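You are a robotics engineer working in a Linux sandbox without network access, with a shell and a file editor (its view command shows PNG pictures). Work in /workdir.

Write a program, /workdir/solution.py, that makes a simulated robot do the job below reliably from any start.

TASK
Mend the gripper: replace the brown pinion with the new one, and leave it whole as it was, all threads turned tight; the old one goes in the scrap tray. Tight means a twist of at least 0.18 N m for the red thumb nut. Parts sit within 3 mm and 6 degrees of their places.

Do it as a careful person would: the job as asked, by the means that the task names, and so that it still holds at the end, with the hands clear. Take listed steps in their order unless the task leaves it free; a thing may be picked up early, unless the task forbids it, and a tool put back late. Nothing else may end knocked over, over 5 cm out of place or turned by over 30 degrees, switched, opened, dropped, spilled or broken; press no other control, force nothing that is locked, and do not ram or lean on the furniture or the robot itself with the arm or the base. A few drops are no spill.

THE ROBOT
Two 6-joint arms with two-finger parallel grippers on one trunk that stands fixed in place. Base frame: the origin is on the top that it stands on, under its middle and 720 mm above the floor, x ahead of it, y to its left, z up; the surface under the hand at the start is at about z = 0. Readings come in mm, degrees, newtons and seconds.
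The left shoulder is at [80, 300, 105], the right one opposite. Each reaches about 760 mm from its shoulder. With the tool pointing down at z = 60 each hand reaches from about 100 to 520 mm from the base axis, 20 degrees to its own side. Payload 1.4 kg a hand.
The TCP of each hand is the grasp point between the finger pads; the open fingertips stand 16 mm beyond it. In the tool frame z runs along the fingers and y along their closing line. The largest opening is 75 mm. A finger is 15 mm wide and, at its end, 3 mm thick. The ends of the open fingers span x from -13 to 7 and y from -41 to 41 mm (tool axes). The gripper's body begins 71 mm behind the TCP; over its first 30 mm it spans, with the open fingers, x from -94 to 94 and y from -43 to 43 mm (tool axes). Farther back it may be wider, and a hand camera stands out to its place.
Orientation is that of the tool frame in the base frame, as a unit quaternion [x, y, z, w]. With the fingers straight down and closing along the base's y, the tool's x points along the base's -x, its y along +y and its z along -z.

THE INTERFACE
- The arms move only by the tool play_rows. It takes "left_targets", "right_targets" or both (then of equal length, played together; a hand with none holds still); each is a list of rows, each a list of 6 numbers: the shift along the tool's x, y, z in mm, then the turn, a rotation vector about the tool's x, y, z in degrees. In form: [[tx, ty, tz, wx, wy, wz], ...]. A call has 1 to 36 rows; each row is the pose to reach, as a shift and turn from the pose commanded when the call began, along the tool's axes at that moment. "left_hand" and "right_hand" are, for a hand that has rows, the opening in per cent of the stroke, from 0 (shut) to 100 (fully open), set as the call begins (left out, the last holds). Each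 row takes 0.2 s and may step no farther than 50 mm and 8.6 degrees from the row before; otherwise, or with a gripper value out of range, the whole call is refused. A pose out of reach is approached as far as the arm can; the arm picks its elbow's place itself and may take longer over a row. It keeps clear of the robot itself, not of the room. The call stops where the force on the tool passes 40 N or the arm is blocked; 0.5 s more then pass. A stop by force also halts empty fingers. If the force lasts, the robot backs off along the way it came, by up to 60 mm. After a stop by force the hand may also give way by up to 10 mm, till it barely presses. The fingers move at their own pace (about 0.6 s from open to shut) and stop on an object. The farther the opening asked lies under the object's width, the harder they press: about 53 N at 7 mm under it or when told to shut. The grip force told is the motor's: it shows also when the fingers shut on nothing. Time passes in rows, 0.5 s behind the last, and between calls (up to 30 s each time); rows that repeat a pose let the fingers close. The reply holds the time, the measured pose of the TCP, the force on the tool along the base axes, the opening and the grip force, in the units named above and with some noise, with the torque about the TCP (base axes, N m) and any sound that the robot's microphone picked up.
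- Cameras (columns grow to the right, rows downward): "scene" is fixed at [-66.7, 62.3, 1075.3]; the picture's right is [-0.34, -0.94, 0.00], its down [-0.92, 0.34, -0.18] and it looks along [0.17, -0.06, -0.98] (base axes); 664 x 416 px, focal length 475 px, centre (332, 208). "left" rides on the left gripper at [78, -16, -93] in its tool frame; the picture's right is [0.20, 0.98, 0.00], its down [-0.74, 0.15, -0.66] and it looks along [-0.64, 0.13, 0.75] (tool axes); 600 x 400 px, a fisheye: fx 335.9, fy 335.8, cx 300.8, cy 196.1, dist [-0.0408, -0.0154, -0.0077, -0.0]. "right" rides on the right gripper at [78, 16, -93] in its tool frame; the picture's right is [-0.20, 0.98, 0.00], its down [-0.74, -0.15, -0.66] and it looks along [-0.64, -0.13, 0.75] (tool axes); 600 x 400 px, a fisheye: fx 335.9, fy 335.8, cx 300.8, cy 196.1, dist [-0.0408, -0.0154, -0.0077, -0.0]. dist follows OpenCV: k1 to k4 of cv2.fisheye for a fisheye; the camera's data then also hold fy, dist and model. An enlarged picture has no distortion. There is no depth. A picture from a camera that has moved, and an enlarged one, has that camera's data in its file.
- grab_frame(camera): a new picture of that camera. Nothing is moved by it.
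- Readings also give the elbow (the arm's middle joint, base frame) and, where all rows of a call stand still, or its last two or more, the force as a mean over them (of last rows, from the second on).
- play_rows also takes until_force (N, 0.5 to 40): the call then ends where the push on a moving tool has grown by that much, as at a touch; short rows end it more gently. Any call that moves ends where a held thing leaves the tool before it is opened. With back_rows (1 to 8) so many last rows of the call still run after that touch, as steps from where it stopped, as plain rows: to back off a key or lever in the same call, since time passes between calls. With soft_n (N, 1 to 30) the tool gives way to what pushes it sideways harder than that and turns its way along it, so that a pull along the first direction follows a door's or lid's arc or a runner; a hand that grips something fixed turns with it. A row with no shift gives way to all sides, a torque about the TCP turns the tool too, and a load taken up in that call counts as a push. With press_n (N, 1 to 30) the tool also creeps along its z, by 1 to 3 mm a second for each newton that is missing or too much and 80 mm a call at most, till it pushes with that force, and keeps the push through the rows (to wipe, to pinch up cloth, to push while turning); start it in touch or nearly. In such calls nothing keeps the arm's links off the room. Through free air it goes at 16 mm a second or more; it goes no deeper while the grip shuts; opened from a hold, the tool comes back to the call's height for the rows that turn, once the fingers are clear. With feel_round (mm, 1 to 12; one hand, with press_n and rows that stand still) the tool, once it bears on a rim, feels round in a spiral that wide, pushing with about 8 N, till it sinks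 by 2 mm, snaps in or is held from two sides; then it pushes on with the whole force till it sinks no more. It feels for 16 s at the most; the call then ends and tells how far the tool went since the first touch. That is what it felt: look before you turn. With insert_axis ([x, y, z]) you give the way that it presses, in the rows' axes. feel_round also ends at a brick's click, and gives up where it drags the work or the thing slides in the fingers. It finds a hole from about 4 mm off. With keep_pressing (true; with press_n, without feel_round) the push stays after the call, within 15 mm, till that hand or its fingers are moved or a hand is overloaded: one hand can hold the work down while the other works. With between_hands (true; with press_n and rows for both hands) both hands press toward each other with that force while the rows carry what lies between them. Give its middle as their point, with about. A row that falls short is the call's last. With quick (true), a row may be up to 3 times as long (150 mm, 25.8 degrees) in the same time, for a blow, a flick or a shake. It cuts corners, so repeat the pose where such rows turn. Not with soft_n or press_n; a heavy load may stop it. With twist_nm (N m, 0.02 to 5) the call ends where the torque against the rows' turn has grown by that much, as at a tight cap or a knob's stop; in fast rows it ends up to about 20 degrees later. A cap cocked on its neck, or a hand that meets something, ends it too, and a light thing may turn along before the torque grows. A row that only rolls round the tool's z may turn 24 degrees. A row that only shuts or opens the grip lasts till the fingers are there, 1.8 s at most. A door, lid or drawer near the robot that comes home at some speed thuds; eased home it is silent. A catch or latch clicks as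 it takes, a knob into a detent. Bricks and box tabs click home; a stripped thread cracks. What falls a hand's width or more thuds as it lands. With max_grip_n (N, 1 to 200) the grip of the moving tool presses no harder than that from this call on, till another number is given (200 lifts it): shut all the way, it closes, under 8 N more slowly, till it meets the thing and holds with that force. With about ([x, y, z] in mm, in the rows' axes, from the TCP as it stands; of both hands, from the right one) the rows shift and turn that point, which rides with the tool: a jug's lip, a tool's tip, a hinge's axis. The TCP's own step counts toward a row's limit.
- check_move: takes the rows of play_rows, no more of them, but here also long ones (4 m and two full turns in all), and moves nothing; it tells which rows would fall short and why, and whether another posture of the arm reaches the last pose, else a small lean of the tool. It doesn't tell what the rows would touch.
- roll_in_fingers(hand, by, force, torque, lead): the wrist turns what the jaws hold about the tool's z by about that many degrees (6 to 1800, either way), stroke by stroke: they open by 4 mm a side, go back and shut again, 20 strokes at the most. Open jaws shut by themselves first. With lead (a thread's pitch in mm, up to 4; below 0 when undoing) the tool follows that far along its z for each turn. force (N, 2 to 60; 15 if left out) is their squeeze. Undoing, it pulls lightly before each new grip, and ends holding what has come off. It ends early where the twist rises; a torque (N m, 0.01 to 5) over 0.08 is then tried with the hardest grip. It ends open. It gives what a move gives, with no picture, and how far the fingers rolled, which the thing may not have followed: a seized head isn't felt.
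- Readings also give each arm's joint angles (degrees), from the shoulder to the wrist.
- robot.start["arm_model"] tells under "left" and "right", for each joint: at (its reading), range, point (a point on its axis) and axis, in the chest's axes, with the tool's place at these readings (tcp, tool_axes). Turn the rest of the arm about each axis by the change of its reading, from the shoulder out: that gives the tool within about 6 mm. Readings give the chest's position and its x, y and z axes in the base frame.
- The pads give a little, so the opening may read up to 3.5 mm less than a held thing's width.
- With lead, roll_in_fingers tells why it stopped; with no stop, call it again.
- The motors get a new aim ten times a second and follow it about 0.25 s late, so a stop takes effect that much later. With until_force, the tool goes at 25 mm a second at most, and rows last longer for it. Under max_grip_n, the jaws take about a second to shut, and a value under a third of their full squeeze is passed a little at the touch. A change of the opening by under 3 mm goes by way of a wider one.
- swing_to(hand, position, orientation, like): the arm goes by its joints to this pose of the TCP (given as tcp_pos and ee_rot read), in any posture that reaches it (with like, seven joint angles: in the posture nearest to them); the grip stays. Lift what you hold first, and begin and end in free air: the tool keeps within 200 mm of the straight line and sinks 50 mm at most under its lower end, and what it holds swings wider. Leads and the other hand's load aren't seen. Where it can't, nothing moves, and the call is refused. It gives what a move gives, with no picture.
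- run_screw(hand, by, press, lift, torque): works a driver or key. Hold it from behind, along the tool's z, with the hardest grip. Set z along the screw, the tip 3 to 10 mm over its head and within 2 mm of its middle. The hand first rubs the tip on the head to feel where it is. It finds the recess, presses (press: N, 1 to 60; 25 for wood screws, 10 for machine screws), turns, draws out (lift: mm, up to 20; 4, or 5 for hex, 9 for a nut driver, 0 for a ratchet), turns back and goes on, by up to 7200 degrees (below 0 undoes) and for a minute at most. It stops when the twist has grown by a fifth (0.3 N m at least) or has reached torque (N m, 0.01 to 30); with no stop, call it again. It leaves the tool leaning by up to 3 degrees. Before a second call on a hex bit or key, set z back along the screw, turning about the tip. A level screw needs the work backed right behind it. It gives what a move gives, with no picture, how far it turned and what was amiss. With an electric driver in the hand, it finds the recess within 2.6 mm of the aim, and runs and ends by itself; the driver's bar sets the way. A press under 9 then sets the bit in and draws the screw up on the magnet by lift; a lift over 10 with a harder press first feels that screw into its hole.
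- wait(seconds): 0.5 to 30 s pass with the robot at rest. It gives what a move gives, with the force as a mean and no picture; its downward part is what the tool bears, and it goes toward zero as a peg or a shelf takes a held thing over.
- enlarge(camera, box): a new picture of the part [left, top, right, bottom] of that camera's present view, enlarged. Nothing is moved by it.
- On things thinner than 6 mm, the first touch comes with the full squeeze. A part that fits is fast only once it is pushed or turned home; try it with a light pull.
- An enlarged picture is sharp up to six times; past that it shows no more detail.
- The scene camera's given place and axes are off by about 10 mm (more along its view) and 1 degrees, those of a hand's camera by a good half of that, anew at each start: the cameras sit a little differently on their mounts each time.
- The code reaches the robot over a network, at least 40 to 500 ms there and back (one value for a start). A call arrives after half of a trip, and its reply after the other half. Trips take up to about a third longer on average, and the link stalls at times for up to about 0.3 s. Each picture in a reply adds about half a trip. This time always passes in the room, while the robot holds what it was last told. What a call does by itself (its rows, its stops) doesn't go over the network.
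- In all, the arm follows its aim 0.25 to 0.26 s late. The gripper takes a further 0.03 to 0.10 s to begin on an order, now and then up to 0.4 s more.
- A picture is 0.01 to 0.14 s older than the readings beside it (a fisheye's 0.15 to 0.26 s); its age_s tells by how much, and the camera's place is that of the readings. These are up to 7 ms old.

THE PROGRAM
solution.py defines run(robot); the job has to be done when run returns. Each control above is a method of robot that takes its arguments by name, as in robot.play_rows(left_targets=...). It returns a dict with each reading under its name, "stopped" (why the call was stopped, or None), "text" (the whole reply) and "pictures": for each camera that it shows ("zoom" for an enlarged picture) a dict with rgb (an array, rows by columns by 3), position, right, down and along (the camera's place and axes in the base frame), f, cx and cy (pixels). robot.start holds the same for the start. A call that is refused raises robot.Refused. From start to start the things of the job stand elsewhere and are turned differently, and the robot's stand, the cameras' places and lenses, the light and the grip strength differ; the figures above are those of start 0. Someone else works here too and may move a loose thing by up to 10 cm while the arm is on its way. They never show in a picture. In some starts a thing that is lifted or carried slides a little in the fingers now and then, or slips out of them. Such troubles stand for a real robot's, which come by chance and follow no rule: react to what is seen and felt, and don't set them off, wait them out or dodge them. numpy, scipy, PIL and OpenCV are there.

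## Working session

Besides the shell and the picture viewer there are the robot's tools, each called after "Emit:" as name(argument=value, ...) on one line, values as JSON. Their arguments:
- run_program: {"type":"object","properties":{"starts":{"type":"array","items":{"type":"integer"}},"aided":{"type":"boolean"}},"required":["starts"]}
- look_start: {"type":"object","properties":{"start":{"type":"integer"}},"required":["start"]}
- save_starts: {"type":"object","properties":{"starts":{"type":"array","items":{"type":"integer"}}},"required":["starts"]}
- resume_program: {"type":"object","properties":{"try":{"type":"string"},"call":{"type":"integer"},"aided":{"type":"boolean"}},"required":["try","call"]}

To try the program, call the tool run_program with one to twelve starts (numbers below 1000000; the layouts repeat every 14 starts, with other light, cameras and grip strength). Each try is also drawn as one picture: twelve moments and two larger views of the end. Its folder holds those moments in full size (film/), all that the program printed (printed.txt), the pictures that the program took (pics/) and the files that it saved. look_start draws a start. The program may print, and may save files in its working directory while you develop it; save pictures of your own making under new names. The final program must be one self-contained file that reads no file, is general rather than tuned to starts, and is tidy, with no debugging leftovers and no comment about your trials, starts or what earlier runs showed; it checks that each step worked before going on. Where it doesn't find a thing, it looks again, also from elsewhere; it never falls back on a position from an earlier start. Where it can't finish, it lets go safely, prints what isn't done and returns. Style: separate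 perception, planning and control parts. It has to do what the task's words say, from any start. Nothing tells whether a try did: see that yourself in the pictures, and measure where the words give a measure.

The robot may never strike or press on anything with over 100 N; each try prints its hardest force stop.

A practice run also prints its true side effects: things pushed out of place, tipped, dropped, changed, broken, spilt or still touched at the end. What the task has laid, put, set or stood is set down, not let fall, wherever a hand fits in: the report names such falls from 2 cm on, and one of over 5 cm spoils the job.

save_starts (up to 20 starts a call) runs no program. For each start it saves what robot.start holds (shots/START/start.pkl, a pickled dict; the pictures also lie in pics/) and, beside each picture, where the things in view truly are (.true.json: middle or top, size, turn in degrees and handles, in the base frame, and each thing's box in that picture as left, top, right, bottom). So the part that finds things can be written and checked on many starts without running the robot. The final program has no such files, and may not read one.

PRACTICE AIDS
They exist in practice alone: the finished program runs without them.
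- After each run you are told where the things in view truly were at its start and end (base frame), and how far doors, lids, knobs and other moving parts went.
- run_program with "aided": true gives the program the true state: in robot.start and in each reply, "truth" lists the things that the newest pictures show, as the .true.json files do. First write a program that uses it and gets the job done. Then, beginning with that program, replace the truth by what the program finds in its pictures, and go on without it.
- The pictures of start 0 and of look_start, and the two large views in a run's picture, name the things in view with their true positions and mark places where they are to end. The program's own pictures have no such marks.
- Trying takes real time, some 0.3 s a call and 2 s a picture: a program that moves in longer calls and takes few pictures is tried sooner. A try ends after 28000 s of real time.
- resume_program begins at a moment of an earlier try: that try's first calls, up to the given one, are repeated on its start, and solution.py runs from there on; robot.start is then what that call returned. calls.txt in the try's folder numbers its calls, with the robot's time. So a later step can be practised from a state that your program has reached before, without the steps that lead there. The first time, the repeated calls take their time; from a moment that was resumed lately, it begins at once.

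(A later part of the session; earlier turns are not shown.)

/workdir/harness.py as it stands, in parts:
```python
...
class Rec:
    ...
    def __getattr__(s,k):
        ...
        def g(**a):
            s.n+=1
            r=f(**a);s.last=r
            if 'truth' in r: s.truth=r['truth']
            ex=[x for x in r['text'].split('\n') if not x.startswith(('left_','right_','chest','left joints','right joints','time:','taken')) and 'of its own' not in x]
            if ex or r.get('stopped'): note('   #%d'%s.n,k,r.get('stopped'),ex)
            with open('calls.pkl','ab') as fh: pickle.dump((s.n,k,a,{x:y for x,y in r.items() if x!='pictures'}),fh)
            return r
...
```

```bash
            return pose((0, 0, 15)) @ grip

        tool = pose((0, 0, -15)) @ tray.pose @ self.approach(tray, plan, None) if False else None
        grip = self.approach(tray, plan, None)
        self.check_held(part)
        tool = pose((0, 0, -15)) @ tray.pose @ grip
        tool[2, 3] += TRAY_FLOOR - apply(tool @ part.in_hand, part.shape.corners)[:, 2].min()
        if not self.touch_down(tool):
            raise Setback("the tray's floor isn't where it should be")
        part.pose = flat(z=TRAY_FLOOR) @ levelled(self.arm.tool @ part.in_hand)
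        self.let_go(part, 8)
        self.rise(70)

    def watch(self, part):
        """One picture of both the gripper and the part that is to go in."""
        seen = self.eye.track_body()
        if not self.eye.measure_held(part, fresh=False):
            raise Setback(f"the {part.name} doesn't sit right in the fingers")
        return seen

    def sink(self, tool):
        """Go down to the pose; whether the hand got there."""
        self.arm.move(tool, 1.2, free=False)
        note('   sink', difference(tool, self.arm.tool), self.arm.force)  # DEV
        return self.arm.tool[2, 3] - tool[2, 3]

    def lower_into(self, part, seat):
        """Bring the held part down onto its seat in the gripper, lining it up afresh over each catch."""
        arm, body, catches = self.arm, self.site.body, part.kind.catches

        def tool_at(height, nudge=(0, 0)):
            return body.pose @ flat(*nudge, height) @ seat @ inverse(part.in_hand)

        aside = (0, 62 * np.sign(CAMERA_MOUNT[arm.side][1, 3]) * -1, 0) if part.kind is COVER else (0, 0, 0)
        self.approach(body, lambda: inverse(body.pose) @ tool_at(catches[0] + 18 - self.HOVER) @ pose(aside), None)
        self.check_held(part)
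        arm.move(tool_at(catches[0] + 12))
        for catch in catches:
            foot = part.in_hand[:3, 3]
            for nudge in self.NUDGES:
                arm.move(tool_at(catch + 2), 3, free=catch == catches[0])
                self.watch(part)
                n = arm.robot.n  # DEV
                arm.settle(tool_at(catch + 1.5, nudge), foot, across=0.35, height=0.8, turn=0.45, tries=6)
                note('   settled', arm.robot.n - n, difference(tool_at(catch + 1.5, nudge), arm.tool, foot))  # DEV
                depth = min(catch, 3.5)
                if self.sink(tool_at(catch - depth - 1, nudge)) < 1 + depth / 2:
                    break
            else:
                raise Setback(f"the {part.name} doesn't go in")
        for height in np.arange(catches[-1] - 7, 0, -4):
            self.sink(tool_at(height))
        if self.sink(tool_at(-2)) > 3.2:
            raise Setback(f"the {part.name} sticks on its way down")

    def fit_in(self, part):
        """Put the held part in the gripper, let go and see that it sits right."""
        site, seat = self.site, part.seat
        if part.kind is JAW:
            seat = seat @ flat(np.clip(-0.26 * wrap(yaw_of(site.new.fitted), 30), -0.5, 1))
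        self.lower_into(part, seat)
        part.fitted = seat
        self.let_go(part, 7)
        if not (self.eye.track_body(part) and self.eye.measure_fitted(part)):
            raise Setback(f"the {part.name} doesn't show in its seat")
E
python3 - <<'E'
p='/workdir/src/i_handling.py';s=open(p).read()
s=s.replace("        tool = pose((0, 0, -15)) @ tray.pose @ self.approach(tray, plan, None) if False else None\n","")
open(p,'w').write(s)
p='/workdir/src/f_arm.py';s=open(p).read()
s=s.replace('''class Arm:''','''class OutOfReach(Setback):
    """The hand can't get at a thing in any of the ways tried."""


class Arm:''')
open(p,'w').write(s)
p='/workdir/src/h_looking.py';s=open(p).read()
s=s.replace("for opening, shifts in ((26, (0,)), (arm.FULL_OPENING, (0,)))[::-1]:","for opening, shifts in ((arm.FULL_OPENING, (-8, 0, 8)), (26, (0,))):").replace("placed, shifts = inverse(arm.calibration.mount()), (-8, 0, 8) if opening > 70 else (0,)","placed = inverse(arm.calibration.mount())")
open(p,'w').write(s)
E
cat > src/j_screwing.py <<'E'
from i_handling import *  # DEV


# =============================================================================
# Control: the thumb nuts
# =============================================================================

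class Screwer:
    """Turns a nut by strokes of the whole hand round the nut's axis."""

    THREAD = 6.0        # the nut is free this high over its seat; it rises by 1 mm a turn
    GRIP_HEIGHT = 39.4
    OPENING = 36.0
    PRESS = 24.0        # N, to keep the gripper from turning along
    TIGHT = 0.28        # N m

    def __init__(self, handler, nut):
        self.handler, self.nut = handler, nut
        self.arm, self.eye, self.site = handler.arm, handler.eye, handler.site
        self.low = self.high = None

    @property
    def axis(self):
        return (self.site.body.pose @ self.nut.seat)[:3, 3]

    @property
    def heading(self):
        bearing = self.arm.chain.bearing(self.axis)
        return bearing + wrap(heading_of(self.arm.tool) - bearing)

    def tool_at(self, heading, rise):
        x, y, z = self.axis
        return hand_at(x, y, z + self.GRIP_HEIGHT + rise, heading)

    def measure(self):
        """How high the nut stands over its seat."""
        if not (self.eye.track_body(self.nut) and self.eye.measure_fitted(self.nut, spread=(0.5, 0.5, 3, 1, 1, 20))):
            raise Setback("the nut doesn't show on its stud")
        return self.nut.fitted[2, 3] - COVER_TOP

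    def find_sweep(self):
        self.low, self.high = self.handler.planner.sweep_of(self.axis, self.axis[2] + self.GRIP_HEIGHT)
        note('   sweep', self.low, self.high, 'bearing %.0f' % self.arm.chain.bearing(self.axis))  # DEV
        if self.high - self.low < 40:
            raise Setback("the hand has no room to turn the nut")

    def surround(self):
        """Bring the open fingers down round the nut; returns how high it stands."""
        handler, nut = self.handler, self.nut
        handler.approach(self.site.body, lambda: nut.seat @ handler.grip_in_body(nut), self.OPENING + 6)
        rise = self.measure()
        self.find_sweep()
        self.arm.move(self.tool_at(self.heading, rise + 12), 10)
        self.arm.move(self.tool_at(self.heading, rise), 4)
        return rise

    def turn_to(self, heading, rise, end_rise=None, **options):
        arm, start, path = self.arm, self.heading, []
        count = int(abs(heading - start) / 13) + 1
        for share in np.arange(1, count + 1) / count:
            height = rise if end_rise is None else rise + (end_rise - rise) * share
            path.append(arm.joints_for(self.tool_at(start + (heading - start) * share, height), (path or [arm.joints])[-1]))
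        arm.follow(path, quick=True, **options)

    def take_hold(self, heading, rise, force=30):
        """Open, go round to a heading and grip the nut again."""
        arm = self.arm
        arm.relax()
        arm.grip(self.OPENING)
        self.turn_to(heading, rise)
        arm.grip(0, force)
        if abs(arm.opening - NUT.width) > 3:
            raise Setback("the fingers missed the nut")

    def stroke(self, angle, rise):
        """Turn the held nut anticlockwise by an angle; returns its new height."""
        end_rise = float(np.clip(rise + angle / 360, 0, self.THREAD))
        self.turn_to(self.heading + angle, rise, end_rise, free=False)
        self.nut.fitted = flat(z=end_rise) @ self.nut.seat
        note('   stroke %.0f rise %.2f' % (angle, end_rise), difference(self.tool_at(self.heading, end_rise), self.arm.tool), 'w %.1f' % self.arm.opening, self.arm.reply[self.arm.side + '_ft_torque'], 't', self.arm.reply['time'])  # DEV
        return end_rise

    def run(self, angle, rise):
        """Turn the nut by an angle, stroke by stroke, and keep hold of it."""
        count = int(np.ceil(abs(angle) / (self.high - self.low)))
        middle = (self.low + self.high) / 2
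        for _ in range(count):
            self.take_hold(middle - angle / count / 2, rise)
            rise = self.stroke(angle / count, rise)

    def look_between(self):
        """Open and see how high the nut stands."""
        self.arm.relax()
        self.arm.grip(self.OPENING + 6)
        return self.measure()

    def unscrew(self):
        """Run the nut off its stud and lift it."""
        arm, nut = self.arm, self.nut
        rise = self.surround()
        for _ in range(8):
            if rise < self.THREAD - 2:
                self.run(min(self.THREAD - 1.2 - rise, 2.45) * 360, rise)
            else:
                self.run((self.THREAD - rise) * 360 + 150, rise)
                if self.comes_off():
                    return
            rise = self.look_between()
        raise Setback("the nut doesn't come off")

    def comes_off(self):
        """Lift the nut a little, and further only if the gripper stays behind."""
        arm, nut, body = self.arm, self.nut, self.site.body
        start, before = arm.tool, body.pose
        self.handler.take(nut)
        arm.move(pose((0, 0, 5)) @ start, 1.5, free=False)
        lifted = arm.tool[2, 3] - start[2, 3]
        stays = self.eye.track_body() and self.axis[2] - (before @ nut.seat)[2, 3] < 1.5
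        note('   lifted %.1f' % lifted, stays)  # DEV
        if not stays or lifted < 2.5:
            arm.move(start, 1.5, free=False)
            body.pose, nut.fitted, nut.in_hand = before, flat(z=self.THREAD) @ nut.seat, None
            return False
        arm.move(pose((0, 0, 14)) @ start, 4)
        self.handler.check_held(nut)
        return True

    def start(self):
        """Set the held nut on its stud and turn it into the thread."""
        nut = self.nut
        turn = yaw_of(inverse(nut.seat) @ self.handler.grip_in_body(nut) @ nut.in_hand)
        self.handler.lower_into(nut, flat(z=self.THREAD) @ nut.seat @ flat(yaw=turn))
        nut.fitted, nut.in_hand = flat(z=self.THREAD) @ nut.seat, None
        self.find_sweep()
        self.stroke(self.low - self.heading, self.THREAD - 0.5)
        self.screw_down(self.look_between())

    def screw_down(self, rise=None):
        """Run the nut down its stud and turn it tight."""
        rise = self.surround() if rise is None else rise
        for _ in range(8):
            if rise < 0.85:
                self.tighten(rise)
                return self.leave()
            self.run(-min(rise - 0.55, 2.45) * 360, rise)
            before, rise = rise, self.look_between()
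            if rise > before - 0.12:
                raise Setback("the nut doesn't take the thread")
        raise Setback("the nut doesn't go down")

    def tighten(self, rise):
        """Turn step by step till the twist is reached, pressing the gripper onto the bench over its feet."""
        arm, body = self.arm, self.site.body
        foot = apply(body.pose, self.nut.seat[:3, 3] * (0.35, 1, 0))
        for _ in range(int(720 / (self.high - self.low)) + 1):
            self.take_hold(self.high, rise, 60)
            start, joints, heading, twists = arm.tool, arm.joints, self.heading, [0.0, 0.0]
            turned = 0.0
            while heading - turned > self.low + 6:
                turned += 3 if max(twists[-2:]) > 0.1 else 7
                last, joints = joints, arm.joints_for(pose(start[:3, 3]) @ flat(yaw=-turned) @ pose(-start[:3, 3]) @ start, joints)
                lead = arm.friction * np.clip((joints - last) / 0.1, -1, 1)
                press = arm.lean_on(joints, np.array([0, 0, -self.PRESS]), foot)
                shares = (0.25, 0.5, 0.75, 1) if len(twists) == 2 else (1, 1)
                arm.play_aims([joints + lead + press * share for share in shares], free=False)
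                twists.append(arm.twist)
                note('   tighten %.0f twist %.2f j6 lead %.2f' % (turned, twists[-1], arm.aim[5] - arm.joints[5]), arm.force, [t['yaw'] for t in arm.robot.truth if t['name'] in ('gripper body', 'red thumb nut')])  # DEV
                if np.mean(twists[-2:]) >= self.TIGHT or (len(twists) > 14 and min(twists[-13:]) > 0.15):
                    self.ease_off()
                    self.nut.done = True
                    return
            self.ease_off()
            rise = max(rise - turned / 360, 0)
        raise Setback("the nut doesn't get tight")

    def ease_off(self):
        arm = self.arm
        arm.play_aims([arm.aim + (arm.joints - arm.aim) * share for share in (0.3, 0.6, 0.85, 1)], free=False)

    def leave(self):
        arm = self.arm
        arm.relax()
        arm.grip(self.OPENING + 6)
        self.handler.rise(self.axis[2] + self.GRIP_HEIGHT + 25, 5)
        if self.measure() > 0.8:
            self.nut.done = False
            raise Setback("the nut got tight before it was down")
E
cat > src/k_job.py <<'E'
from j_screwing import *  # DEV
from harness import checkpoint  # DEV


# =============================================================================
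# The job
# =============================================================================

class Job:
    def __init__(self, robot):
        self.robot, self.site = robot, Site()
        self.handlers, self.sights = {}, []
        self.handler = None

    def survey(self, side):
        """Lift one hand from where it starts and look over its side of the bench."""
        arm = Arm(self.robot, side)
        self.handlers[side] = handler = Handler(arm, self.site)
        x, y, z = arm.tool[:3, 3] - 70 * arm.chain.outward(arm.tool[:3, 3])
        arm.move(hand_at(x, y, z + 12, heading_of(arm.tool)))
        self.sights += handler.eye.sweep()
        self.site.map_bench(self.sights)

    def prepare(self):
        """Find the things, choose the hand and learn its errors by looking at the gripper from several sides."""
        site = self.site
        self.survey("right")
        found = site.spot(site.body, self.sights)
        if found is None or found[1, 3] > 0:
            self.survey("left")
            found = site.spot(site.body, self.sights)
        self.handler = handler = self.handlers["right" if found is None or found[1, 3] <= 0 else "left"]
        arm, eye = handler.arm, handler.eye
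        if found is None:
            handler.search(site.body)
        else:
            site.body.pose = found
        site.map_bench(self.sights)
        for rank, turn in enumerate((0, 0, -55, 55)):
            x, y, _ = site.body.pose[:3, 3]
            handler.travel(handler.planner.raised(hand_at(x, y, 0, arm.chain.bearing((x, y)) + turn), 130 if rank else 170))
            if rank == 0:
                eye.check_fingers()
                arm.grip(arm.FULL_OPENING)
                site.body.pose, last = None, site.body.pose
                found = site.spot(site.body, [eye.whole()])
                site.body.pose = last if found is None else found
            if not eye.close_look(site.body, again=rank > 0):
                raise Setback("the gripper doesn't show clearly")
        note('cal', arm.calibration.state, 'friction', arm.friction)  # DEV
        sights = [sight for sight in self.sights if sight.calibration is arm.calibration]
        site.map_bench(sights)
        for thing in (site.tray, site.new):
            thing.pose = site.spot(thing, sights)
            if thing.pose is None:
                thing.pose = site.spot(thing, self.sights)
            if thing.pose is None:
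                handler.search(thing)
        site.map_bench(sights)

    def make_room(self):
        """Shift the whole gripper a little if the hand couldn't turn round its nuts."""
        handler, site = self.handler, self.site
        arm, cover = handler.arm, site.cover
        if handler.planner.better_place() is not None:
            grip = handler.approach(site.body, lambda: cover.seat @ handler.grip_in_body(cover), cover.kind.width + 13)
            place = handler.planner.better_place()
            if place is not None:
                handler.close_on(cover, site.body.pose @ grip)
                shift = place @ inverse(site.body.pose)
                start = arm.tool
                arm.move(shift @ start, 3, free=False)
                site.body.pose = levelled(arm.tool @ inverse(start) @ site.body.pose)
                handler.let_go(cover, 12)
        site.body.done = True

    def remove(self, part):
        handler = self.handler
        if part.fitted is not None:
            if part.kind is NUT:
                Screwer(handler, part).unscrew()
            else:
                handler.pull_out(part)
        if part is self.site.old:
            if part.in_hand is None:
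                handler.pick_up(part, self.any_grips(part))
            handler.scrap(part)
            part.done = True
        else:
            handler.put_down(part)

    @staticmethod
    def any_grips(part):
        """The grips that serve on the bench, leaning ones too."""
        return [(0.5 * abs(lean), grip @ pose(turn=(0, lean, 0)) if lean else grip)
                for grip in part.kind.grips[:3] + [flat(yaw=30) @ part.kind.grips[1]] for lean in (0, 15, -15, 30, -30)]

    def replace(self, part):
        handler = self.handler
        if part.fitted is None and part.in_hand is None:
            grip = handler.grip_in_body(part)
            try:
                handler.pick_up(part, [(0, grip)])
            except OutOfReach:
                handler.pick_up(part, self.any_grips(part))
                handler.put_down(part)
                return
        if part.kind is not NUT:
            handler.fit_in(part)
            part.done = True
        elif part.in_hand is not None:
            Screwer(handler, part).start()
        else:
            Screwer(handler, part).screw_down()

    def next_step(self):
        """What has to be done now, as a description and a function; None when all is done."""
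        site = self.site
        if not site.body.done:
            return "make room round the gripper", self.make_room
        if not site.old.done:
            order = [*site.nuts, site.cover, *site.jaws, site.old]
            part = site.held or next((part for part in order if part.fitted is not None), site.old)
            return f"take out the {part.name}", lambda: self.remove(part)
        for part in (site.new, *site.jaws[::-1], site.cover, *site.nuts[::-1]):
            if not part.done:
                return f"put in the {part.name}", lambda: self.replace(part)
        return None

    def work(self):
        while step := self.next_step():
            checkpoint(self, step[0])  # DEV
            step[1]()
        self.handler.go_aloft()


def run(robot):
    job = Job(robot)
    job.prepare()
    job.work()
E
cat >> harness.py <<'E'
T0=time.time()
def trace(eye,view,label,items=(),expected=None,**k):
    from a_geometry import six,inverse
    a=eye.arm
    for shape,fit in items:
        note('  #%d %s s%.2f n%d'%(a.robot.n,label,fit.score,fit.count),'' if expected is None else six(inverse(expected)@a.camera@fit.placed))
    import copy;v=copy.copy(view);v._slopes={};v._edge_maps={}
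    if 'sight' in k: k={}
    with open('views.pkl','ab') as fh: pickle.dump(dict(view=v,kind=label,n=a.robot.n,items=[(s,f.placed) for s,f in items],camera=a.camera,mount=a.calibration.mount(),w=a.opening,side=a.side,joints=a.joints,truth=a.robot.truth),fh)
def checkpoint(job,label):
    r=job.robot
    note('== #%d t%.0f real%.0f'%(r.n,r.last['time'],time.time()-T0),label,'|',tstr(r.truth,('gripper body',)))
    for s in job.sights: s.view._slopes={};s.view._edge_maps={}
    for h in job.handlers.values():
        if hasattr(h.eye,'view'): h.eye.view._slopes={};h.eye.view._edge_maps={}
    with open('st%d.pkl'%r.n,'wb') as fh: KindPickler(fh).dump(job)
KINDS=('BODY','TRAY','NUT','COVER','JAW','NEW_PINION','OLD_PINION')
class KindPickler(pickle.Pickler):
    def persistent_id(s,o):
        import b_parts
        if isinstance(o,b_parts.Kind): return [k for k in KINDS if getattr(b_parts,k) is o][0]
        if isinstance(o,Rec): return ('robot',o.n)
def restore_job(robot,path):
    import b_parts
    rec=Rec(robot)
    class U(pickle.Unpickler):
        def persistent_load(s,k):
            if isinstance(k,tuple): rec.n=k[1];return rec
            return getattr(b_parts,k)
    return U(open('/workdir/runs/'+path,'rb')).load()
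E
cat > mkdev.py <<'E'
import sys
body="    job=restore_job(robot,%r);job.work()"%sys.argv[1] if len(sys.argv)>1 else "    k_job.run(Rec(robot))"
open('/workdir/solution.py','w').write("import sys; sys.path.insert(0,'/workdir')\nfrom harness import *\nimport k_job\ndef run(robot):\n"+body+"\n")
E
cat > show.py <<'E'
"show.py RUN n1 n2 ... : overlays of the traced views at these call numbers (a-b for ranges)"
from harness import *
from tools import *
import k_job
want=set()
for a in sys.argv[2:]:
    lo,_,hi=a.partition('-');want|=set(range(int(lo),int(hi or lo)+1))
by={}
with open(f'runs/{sys.argv[1]}/views.pkl','rb') as f:
    while True:
        try: d=pickle.load(f)
        except EOFError: break
        if d['n'] in want: by.setdefault(d['n'],[]).append(d)
ims=[];size=600 if len(by)<=2 else 400 if len(by)<=9 else 300
for n,L in by.items():
    im=overlay(L[0]['view'],[i for d in L for i in d['items']],hand_shape(L[0]['w']).placed(inverse(L[0]['mount'])),gain=1.4) if 0 else overlay(L[0]['view'],[i for d in L for i in d['items']],k_job.hand_shape(L[0]['w']).placed(inverse(L[0]['mount'])),gain=1.4,scale=size/600 if 0 else 1)
    k=size/max(im.shape[:2]);im=cv2.resize(im,None,fx=k,fy=k,interpolation=cv2.INTER_AREA);cv2.putText(im,'%d %s'%(n,L[0]['kind']),(4,14),0,.45,(255,255,0),1);ims.append(im)
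sheet(ims,'/tmp/m.png',1200//size)
E
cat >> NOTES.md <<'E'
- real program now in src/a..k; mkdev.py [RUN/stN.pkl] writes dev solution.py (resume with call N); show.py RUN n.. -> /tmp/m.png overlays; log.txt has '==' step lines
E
python3 mkdev.py && python3 -c "import solution" && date
```

```text
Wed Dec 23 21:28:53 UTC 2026
```

Emit:
run_program(starts=[4], aided=true)

```text
start 4: the program crashed; ended at 53 s after 28 calls; force stops 0; side effects: none; picture: runs/021_start4/film.png
truly, at the start (base frame, mm): gripper body middle [217.0, -350.0, 31.0], turned -118.0 degrees; new pinion middle [235.0, -560.0, 5.0], turned -5.0 degrees; yellow jaw middle [233.0, -345.0, 52.0], turned -118.0 degrees; yellow jaw middle [202.0, -356.0, 52.0], turned 62.0 degrees; slotted cover middle [217.0, -350.0, 53.0], turned -118.0 degrees; red thumb nut middle [245.0, -299.0, 69.0], turned -118.0 degrees; red thumb nut middle [190.0, -401.0, 69.0], turned -118.0 degrees; brown pinion middle [217.0, -350.0, 33.0], turned -118.0 degrees; leaflet middle [451.0, -411.0, 133.0], turned -80.0 degrees; scrap tray middle [115.0, 76.0, 14.0], turned -83.0 degrees
truly, at the end (base frame, mm): gripper body middle [217.0, -350.0, 31.0], turned -118.0 degrees; new pinion middle [235.0, -560.0, 5.0], turned -5.0 degrees; yellow jaw middle [233.0, -345.0, 52.0], turned -118.0 degrees; yellow jaw middle [202.0, -356.0, 52.0], turned 62.0 degrees; slotted cover middle [217.0, -350.0, 53.0], turned -118.0 degrees; red thumb nut middle [245.0, -299.0, 69.0], turned -118.0 degrees; red thumb nut middle [190.0, -401.0, 69.0], turned -118.0 degrees; brown pinion middle [217.0, -350.0, 33.0], turned -118.0 degrees; grip scrap top [115.0, 76.0, 4.0], turned -83.0 degrees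; leaflet middle [451.0, -411.0, 133.0], turned -80.0 degrees; scrap tray middle [115.0, 76.0, 14.0], turned -83.0 degrees
Traceback (most recent call last):
  File "solution.py", line 5, in run
    k_job.run(Rec(robot))
    ~~~~~~~~~^^^^^^^^^^^^
  File "/workdir/src/k_job.py", line 140, in run
    job.work()
    ~~~~~~~~^^
  File "/workdir/src/k_job.py", line 132, in work
    checkpoint(self, step[0])  # DEV
    ~~~~~~~~~~^^^^^^^^^^^^^^^
  File "/workdir/harness.py", line 50, in checkpoint
    note('== #%d t%.0f real%.0f'%(r.n,r.last['time'],time.time()-T0),label,'|',tstr(r.truth,('gripper body',)))
                                      ~~~~~~^^^^^^^^
KeyError: 'time'
```

```bash
cd /workdir && sed -i "s/r=f(\*\*a);s.last=r/r=f(**a);s.last=r if 'time' in r else s.last/" harness.py && cut -c1-200 runs/021_start4/log.txt; cat runs/021_start4/calls.txt | cut -c1-60 | tail -16
```

```text
   spot gripper 0.69 s0.69 n253 g1.00 [ 208.34 -360.4    -4.34]
   spot gripper 0.68 s0.68 n264 g1.00 [ 203.44 -354.76   -7.73]
  #17 fingers s0.96 n149 
  #19 fingers s0.83 n215 
   spot gripper 0.59 s0.59 n504 g1.00 [ 214.11 -356.47    0.79]
  #22 close gripper s0.75 n847 [ 0.09  0.37  0.65 -0.08  1.57 -0.05]
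  #24 close gripper s0.74 n831 [ 0.25  0.16  0.06  0.04 -0.04  0.01]
  #26 close gripper s0.73 n929 [ 0.27  0.74  0.38  0.15  0.16 -0.1 ]
  #28 close gripper s0.71 n976 [ 0.13  1.51 -0.21  0.26 -0.16  0.09]
cal [  -2.4     0.34   -0.38    0.     -0.22    0.02    0.08   -1.07    0.97    0.1    -0.01    0.13    5.51   -3.86   -1.02    0.34   -0.18   -0.47  215.83 -348.92   61.61] friction [0.25 0.32 0.44 0
   spot scrap tray 0.21 s0.27 n43 g0.65 [115.52  48.     3.26]
   spot scrap tray 0.70 s0.79 n51 g0.71 [115.91  84.22  -8.17]
   spot new pinion 0.33 s0.57 n18 g1.00 [ 232.3  -560.21    1.91]
   spot new pinion 0.59 s0.59 n41 g1.00 [ 237.15 -558.65    1.17]
   spot new pinion 0.70 s0.70 n41 g1.00 [ 232.79 -559.32    1.56]
   spot new pinion 0.64 s0.64 n38 g1.00 [ 233.47 -559.76   -3.59]
13 21.2 s grab_frame
14 28.2 s play_rows
15 31.1 s play_rows
16 32.3 s play_rows
17 32.8 s enlarge
18 36.0 s play_rows
19 36.4 s enlarge
20 38.2 s play_rows
21 38.6 s grab_frame
22 39.5 s enlarge
23 41.8 s play_rows
24 42.2 s enlarge
25 45.9 s play_rows
26 46.3 s enlarge
27 52.0 s play_rows
28 52.4 s enlarge
```

Emit:
run_program(starts=[4], aided=true)

```text
start 4: the program crashed; ended at 736 s after 384 calls; force stops 0; side effects: grip pinion is still touched; picture: runs/022_start4/film.png
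truly, at the start (base frame, mm): gripper body middle [217.0, -350.0, 31.0], turned -118.0 degrees; new pinion middle [235.0, -560.0, 5.0], turned -5.0 degrees; yellow jaw middle [233.0, -345.0, 52.0], turned -118.0 degrees; yellow jaw middle [202.0, -356.0, 52.0], turned 62.0 degrees; slotted cover middle [217.0, -350.0, 53.0], turned -118.0 degrees; red thumb nut middle [245.0, -299.0, 69.0], turned -118.0 degrees; red thumb nut middle [190.0, -401.0, 69.0], turned -118.0 degrees; brown pinion middle [217.0, -350.0, 33.0], turned -118.0 degrees; leaflet middle [451.0, -411.0, 133.0], turned -80.0 degrees; scrap tray middle [115.0, 76.0, 14.0], turned -83.0 degrees
truly, at the end (base frame, mm): gripper body middle [271.0, -214.0, 31.0], turned -95.0 degrees; new pinion middle [-7.0, -520.0, 281.0], turned -154.0 degrees; yellow jaw middle [255.0, -469.0, 20.0], turned 140.0 degrees; yellow jaw middle [71.0, -488.0, 24.0], turned 96.0 degrees; slotted cover middle [210.0, -157.0, 8.0], turned -131.0 degrees; red thumb nut middle [291.0, -433.0, 16.0], turned -11.0 degrees; red thumb nut middle [140.0, -462.0, 16.0], turned -159.0 degrees; brown pinion middle [118.0, 75.0, 9.0], turned -128.0 degrees; scrap tray middle [115.0, 76.0, 14.0], turned -83.0 degrees
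Traceback (most recent call last):
  File "solution.py", line 5, in run
    k_job.run(Rec(robot))
    ~~~~~~~~~^^^^^^^^^^^^
  File "/workdir/src/k_job.py", line 140, in run
    job.work()
    ~~~~~~~~^^
  File "/workdir/src/k_job.py", line 133, in work
    step[1]()
    ~~~~~~~^^
  File "/workdir/src/k_job.py", line 127, in <lambda>
    return f"put in the {part.name}", lambda: self.replace(part)
                                              ~~~~~~~~~~~~^^^^^^
  File "/workdir/src/k_job.py", line 109, in replace
    handler.fit_in(part)
    ~~~~~~~~~~~~~~^^^^^^
  File "/workdir/src/i_handling.py", line 245, in fit_in
    self.lower_into(part, seat)
    ~~~~~~~~~~~~~~~^^^^^^^^^^^^
  File "/workdir/src/i_handling.py", line 219, in lower_into
    self.approach(body, lambda: inverse(body.pose) @ tool_at(catches[0] + 18 - self.HOVER) @ pose(aside), None)
    ~~~~~~~~~~~~~^^^^^^^^^^^^^^^^^^^^^^^^^^^^^^^^^^^^^^^^^^^^^^^^^^^^^^^^^^^^^^^^^^^^^^^^^^^^^^^^^^^^^^^^^^^^^^
  File "/workdir/src/i_handling.py", line 61, in approach
    self.search(thing)
    ~~~~~~~~~~~^^^^^^^
  File "/workdir/src/i_handling.py", line 49, in search
    self.go_aloft()
    ~~~~~~~~~~~~~^^
  File "/workdir/src/i_handling.py", line 39, in go_aloft
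    self.travel(self.planner.raised(self.arm.tool, 230, 190))
    ~~~~~~~~~~~^^^^^^^^^^^^^^^^^^^^^^^^^^^^^^^^^^^^^^^^^^^^^^
  File "/workdir/src/i_handling.py", line 21, in travel
    raise Setback("a pose was out of reach")
f_arm.Setback: a pose was out of reach
```

```bash
cd /workdir; sed -n '17,400p' runs/022_start4/log.txt | grep -v '^   stroke' | cut -c1-170; grep '^   stroke' runs/022_start4/log.txt | head -13 | cut -c1-150
```

```text
== #28 t52 real69 make room round the gripper | gripper b [217.0, -350.0, 31.0] y-118 t0
== #28 t52 real69 take out the thumb nut | gripper b [217.0, -350.0, 31.0] y-118 t0
   #29 check_move None ['every row is in reach']
  #31 close gripper s0.74 n696 [ 0.21 -0.71  0.03 -0.54  0.18 -0.1 ]
  #32 track s0.73 n768 [-0.09 -0.02  0.05 -0.04  0.13  0.04]
  #32 fitted thumb nut s0.96 n56 [-0.02 -0.15  0.04  0.22 -0.28  0.22]
   #33 check_move None ['every row is in reach']
   #34 check_move None ['every row is in reach']
   sweep -117.75913298137884 122.24086701862116 bearing 1
  #59 track s0.61 n697 [ 1.33  0.91 -0.14  0.24 -0.23  4.51]
  #59 fitted thumb nut s0.80 n69 [ 0.82  0.28  1.14 -0.11 -0.22 10.01]
  #82 track s0.61 n751 [ 0.16 -0.18 -0.   -0.08 -0.08  0.18]
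  #82 fitted thumb nut s0.81 n78 [ 0.9   0.19  3.93 -0.01 -0.26 32.82]
  #95 track s0.68 n909 [ 0.79  1.9  -0.11  0.52 -0.14  1.71]
  #95 fitted thumb nut s0.82 n53 [  0.15  -0.06   5.65  -0.38  -0.32 -13.74]
  #107 track s0.72 n745 [-0.05  0.91  0.29  0.17  0.05  0.19]
   lifted 1.4 True
  #111 track s0.65 n893 [-0.09  0.26 -0.17  0.08 -0.    0.11]
  #111 fitted thumb nut s0.81 n84 [ -0.27   0.47   6.93  -0.07  -0.31 -19.05]
  #118 track s0.77 n442 [ 0.59  0.38  0.3  -0.04 -0.03  0.31]
   lifted 0.4 True
  #122 track s0.70 n531 [ 0.55 -0.33  0.17 -0.14  0.2   0.27]
  #122 fitted thumb nut s0.78 n123 [  0.09   0.02   5.78  -0.7    0.05 -19.29]
  #129 track s0.62 n753 [-0.58 -0.35  0.07 -0.38 -0.06  0.07]
   lifted 3.9 True
  #131 held thumb nut s0.59 n262 [ -0.37  -0.67   0.69  -0.37  -0.63 -20.43]
   #132 check_move None ['every row is in reach']
   parking thumb nut [ 290. -430.] yaw -56 cost 123
   touch at 0.7 [ 2.9 -1.7  4.8]
  #146 close thumb nut s0.80 n215 [-0.94 -1.14  1.75 -0.41  0.36 44.88]
== #146 t299 real532 take out the thumb nut | gripper b [217.0, -347.0, 31.0] y-111 t0
   #147 check_move None ['every row is in reach']
  #149 close gripper s0.74 n768 [ 1.09  0.07 -0.14 -0.17 -0.09  0.03]
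  #150 track s0.74 n808 [ 0.06 -0.01 -0.06 -0.08 -0.13  0.03]
  #150 fitted thumb nut s0.92 n63 [-0.   -0.7  -0.26 -0.41  0.21  0.21]
   #151 check_move None ['every row is in reach']
   #152 check_move None ['every row is in reach']
   sweep -156.17823376453006 83.82176623546994 bearing -36
  #177 track s0.66 n723 [-0.86  0.08 -0.06  0.19  0.12 -0.49]
  #177 fitted thumb nut s0.82 n150 [ -0.32  -0.41   3.16  -0.11   0.13 -20.18]
  #195 track s0.60 n672 [-1.    1.99  0.17  0.11  0.28 -0.28]
  #195 fitted thumb nut s0.86 n138 [-0.26 -0.81  4.29 -0.26 -0.02 29.2 ]
  #217 track s0.64 n549 [-0.06 -0.11 -0.52 -0.34  0.22 -0.2 ]
   lifted 4.6 True
  #219 held thumb nut s0.55 n293 [ -0.66  -0.59   0.48  -0.8   -0.39 -14.32]
   #220 check_move None ['every row is in reach']
   parking thumb nut [ 140. -460.] yaw -68 cost 137
   touch at 0.6 [ 0.3 -1.8  5.4]
  #232 close thumb nut s0.78 n229 [-1.2  -0.21  1.63 -0.28  0.36 -0.11]
== #232 t487 real844 take out the cover | gripper b [215.0, -347.0, 31.0] y-112 t0
   #233 check_move None ['every row is in reach']
  #237 close gripper s0.64 n944 [-0.38  1.26  0.66  1.71  0.04  0.06]
  #237 fitted cover s0.83 n462 [ 0.11 -0.15 -0.25 -0.82 -0.36  0.02]
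   close_on [ 0.47  0.28 -0.09  0.24 -0.45 -0.27]
  #249 held cover s0.81 n443 [ 0.29  0.68 -0.09 -0.02  0.07  0.2 ]
   #250 check_move None ['every row is in reach']
   parking cover [ 215. -160.] yaw 42 cost 185
   touch at 1.5 [2.6 1.6 5.5]
  #264 close cover s0.77 n512 [-0.78  0.46  1.47  0.61 -0.58 -0.  ]
== #264 t539 real913 take out the jaw | gripper b [215.0, -347.0, 31.0] y-112 t0
   #265 check_move None ['every row is in reach']
  #268 close gripper s0.67 n924 [-0.43 -1.34  0.36 -1.12  0.09  0.15]
  #268 fitted jaw s0.75 n164 [-0.26  0.48 -0.45  0.13  0.17  0.23]
   close_on [ 0.02 -0.51  0.1  -0.14  0.02 -0.19]
  #279 held jaw s0.72 n299 [ 0.42 -0.4  -0.45 -1.11  0.21  0.02]
   #280 check_move None ['every row is in reach']
   parking jaw [  80. -475.] yaw 96 cost 187
   touch at -1.5 [ 1.1 -1.   4.1]
  #294 close jaw s0.77 n267 [ 1.52 -0.13 -0.77  0.37 -0.1  -0.69]
== #294 t587 real971 take out the jaw | gripper b [217.0, -351.0, 31.0] y-117 t0
   #295 check_move None ['every row is in reach']
  #297 close gripper s0.66 n829 [-2.73 -2.45 -0.15 -0.02 -0.02 -4.92]
  #297 fitted jaw s0.74 n173 [ 0.18  0.   -0.5  -0.24  0.27  0.51]
   close_on [ 0.22 -0.04  0.21 -0.09  0.01  0.14]
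  #309 held jaw s0.72 n294 [-0.67  0.36 -0.28  0.57  0.3   0.32]
   #310 check_move None ['every row is in reach']
   parking jaw [ 245. -460.] yaw 140 cost 193
   touch at -1.3 [ 2.2 -0.9  4.3]
  #324 close jaw s0.78 n283 [ 0.99  0.3  -0.72  0.19 -0.22 -0.27]
== #324 t637 real1024 take out the brown pinion | gripper b [217.0, -351.0, 31.0] y-117 t0
   #325 check_move None ['every row is in reach']
  #327 close gripper s0.66 n619 [ 0.84 -0.57 -0.11  0.1   0.06 -0.02]
  #327 fitted brown pinion s0.76 n112 [-0.14 -0.01 -0.17 -0.26 -0.01 -1.04]
   close_on [ 0.35 -0.05 -0.23  0.04  0.29  0.31]
  #335 held brown pinion s0.61 n594 [ 0.35 -0.74 -0.06  0.05 -0.25  0.86]
   #336 check_move None ['every row is in reach']
  #338 close scrap tray s0.75 n167 [-6.86  1.7  -0.26  0.77  1.26 -1.37]
  #339 held brown pinion s0.62 n594 [ 0.   -0.1  -0.17  0.09 -0.05  0.  ]
   touch at 1.8 [1.1 2.6 5.4]
== #350 t680 real1081 put in the new pinion | gripper b [271.0, -214.0, 31.0] y-95 t0
   #351 check_move None ['every row is in reach']
   #352 check_move None ['every row is in reach']
  #357 close new pinion s0.82 n439 [  0.57   2.46  -0.67   0.07  -0.   -30.38]
   #358 check_move None ['every row is in reach']
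  #360 close new pinion s0.81 n423 [ 0.22 -0.12  0.63 -0.    0.02 -0.07]
   close_on [-0.15  0.01 -0.33  0.13  0.07 -0.19]
  #367 held new pinion s0.70 n585 [ 0.08  0.07 -0.21  0.18 -0.09  0.27]
  #370 close gripper s0.07 n426 [11.28 -9.31 -1.3   0.72  0.31  1.27]
   spot gripper 0.11 s0.24 n78 g0.56 [ 319.6  -388.69   -1.93]
   spot gripper 0.24 s0.32 n120 g0.60 [ 306.69 -254.23    1.22]
   spot gripper 0.20 s0.22 n108 g1.00 [ 215.6  -217.95    0.81]
   spot gripper 0.28 s0.31 n114 g0.79 [ 269.94 -230.47    1.63]
   spot gripper 0.29 s0.35 n113 g0.81 [ 281.34 -429.81   -5.34]
   spot gripper 0.38 s0.38 n158 g0.92 [ 268.76 -239.68    4.74]
   spot gripper 0.22 s0.27 n131 g0.65 [ 305.1  -411.8    -3.64]
   spot gripper 0.35 s0.35 n146 g0.92 [ 270.21 -240.27    0.05]
   spot gripper 0.34 s0.34 n146 g0.92 [ 270.3  -240.44    0.14]
   spot gripper 0.27 s0.27 n167 g0.81 [ 282.19 -246.02   -0.19]
   spot gripper 0.27 s0.29 n166 g0.73 [  70.9  -365.97    2.24]
   spot gripper 0.27 s0.30 n125 g0.71 [ 274.03 -274.24    0.52]
   spot gripper 0.46 s0.46 n83 g1.00 [ 197.11 -194.88    3.91]
   spot gripper 0.32 s0.32 n95 g0.98 [ 178.47 -180.81    4.13]
   spot gripper 0.43 s0.43 n89 g0.98 [ 197.48 -189.09    0.32]
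   stroke 221 rise 0.65 [ 0.19  0.68 -0.1   0.08  0.23 -0.  ] w 24.4 [-0.06, 0.14, -0.1] t 76.2
   stroke 221 rise 1.27 [ 1.65 -1.28  0.39 -0.22  0.34  0.  ] w 23.3 [0.13, -0.01, -0.09] t 89.8
   stroke 221 rise 1.88 [ 1.71 -0.98  1.16  0.19  0.36 -0.  ] w 24.4 [0.17, -0.01, -0.04] t 103.5
   stroke 221 rise 2.49 [ 4.33 -3.14  2.13 -0.91 -0.3   0.  ] w 24.4 [0.06, 0.22, -0.06] t 118.0
   stroke 221 rise 1.75 [ 1.   -2.07  1.4  -0.63  0.19  0.  ] w 24.8 [0.04, 0.24, -0.06] t 135.9
   stroke 221 rise 2.36 [ 1.18 -1.02  2.38 -0.17 -0.4  -0.  ] w 24.8 [0.13, -0.22, -0.09] t 149.3
   stroke 221 rise 2.97 [ 1.34 -1.05  0.06 -0.48  0.2   0.  ] w 24.8 [0.06, 0.27, -0.07] t 162.6
   stroke 221 rise 3.59 [ 0.4  -0.89  3.47 -0.19 -0.2  -0.  ] w 24.4 [0.04, -0.2, -0.04] t 175.8
   stroke 157 rise 4.36 [ 1.23 -1.44  0.11 -0.32  0.28  0.  ] w 24.8 [0.1, 0.13, -0.06] t 192.3
   stroke 157 rise 4.80 [ 2.44 -0.02  1.05 -0.32 -0.4  -0.  ] w 23.7 [-0.03, 0.24, -0.07] t 204.4
   stroke 138 rise 6.00 [ 0.8  -0.23 -0.4  -0.03  0.84  0.  ] w 24.1 [-0.01, 0.02, -0.08] t 220.3
   stroke 138 rise 6.00 [ 0.61  0.24  1.22  0.67  0.39 -0.  ] w 23.7 [0.05, -0.08, -0.05] t 231.5
   stroke -184 rise 6.00 [-0.68 -0.04  0.66  0.03  0.27 -0.  ] w 24.8 [0.07, 0.12, 0.11] t 251.0
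```

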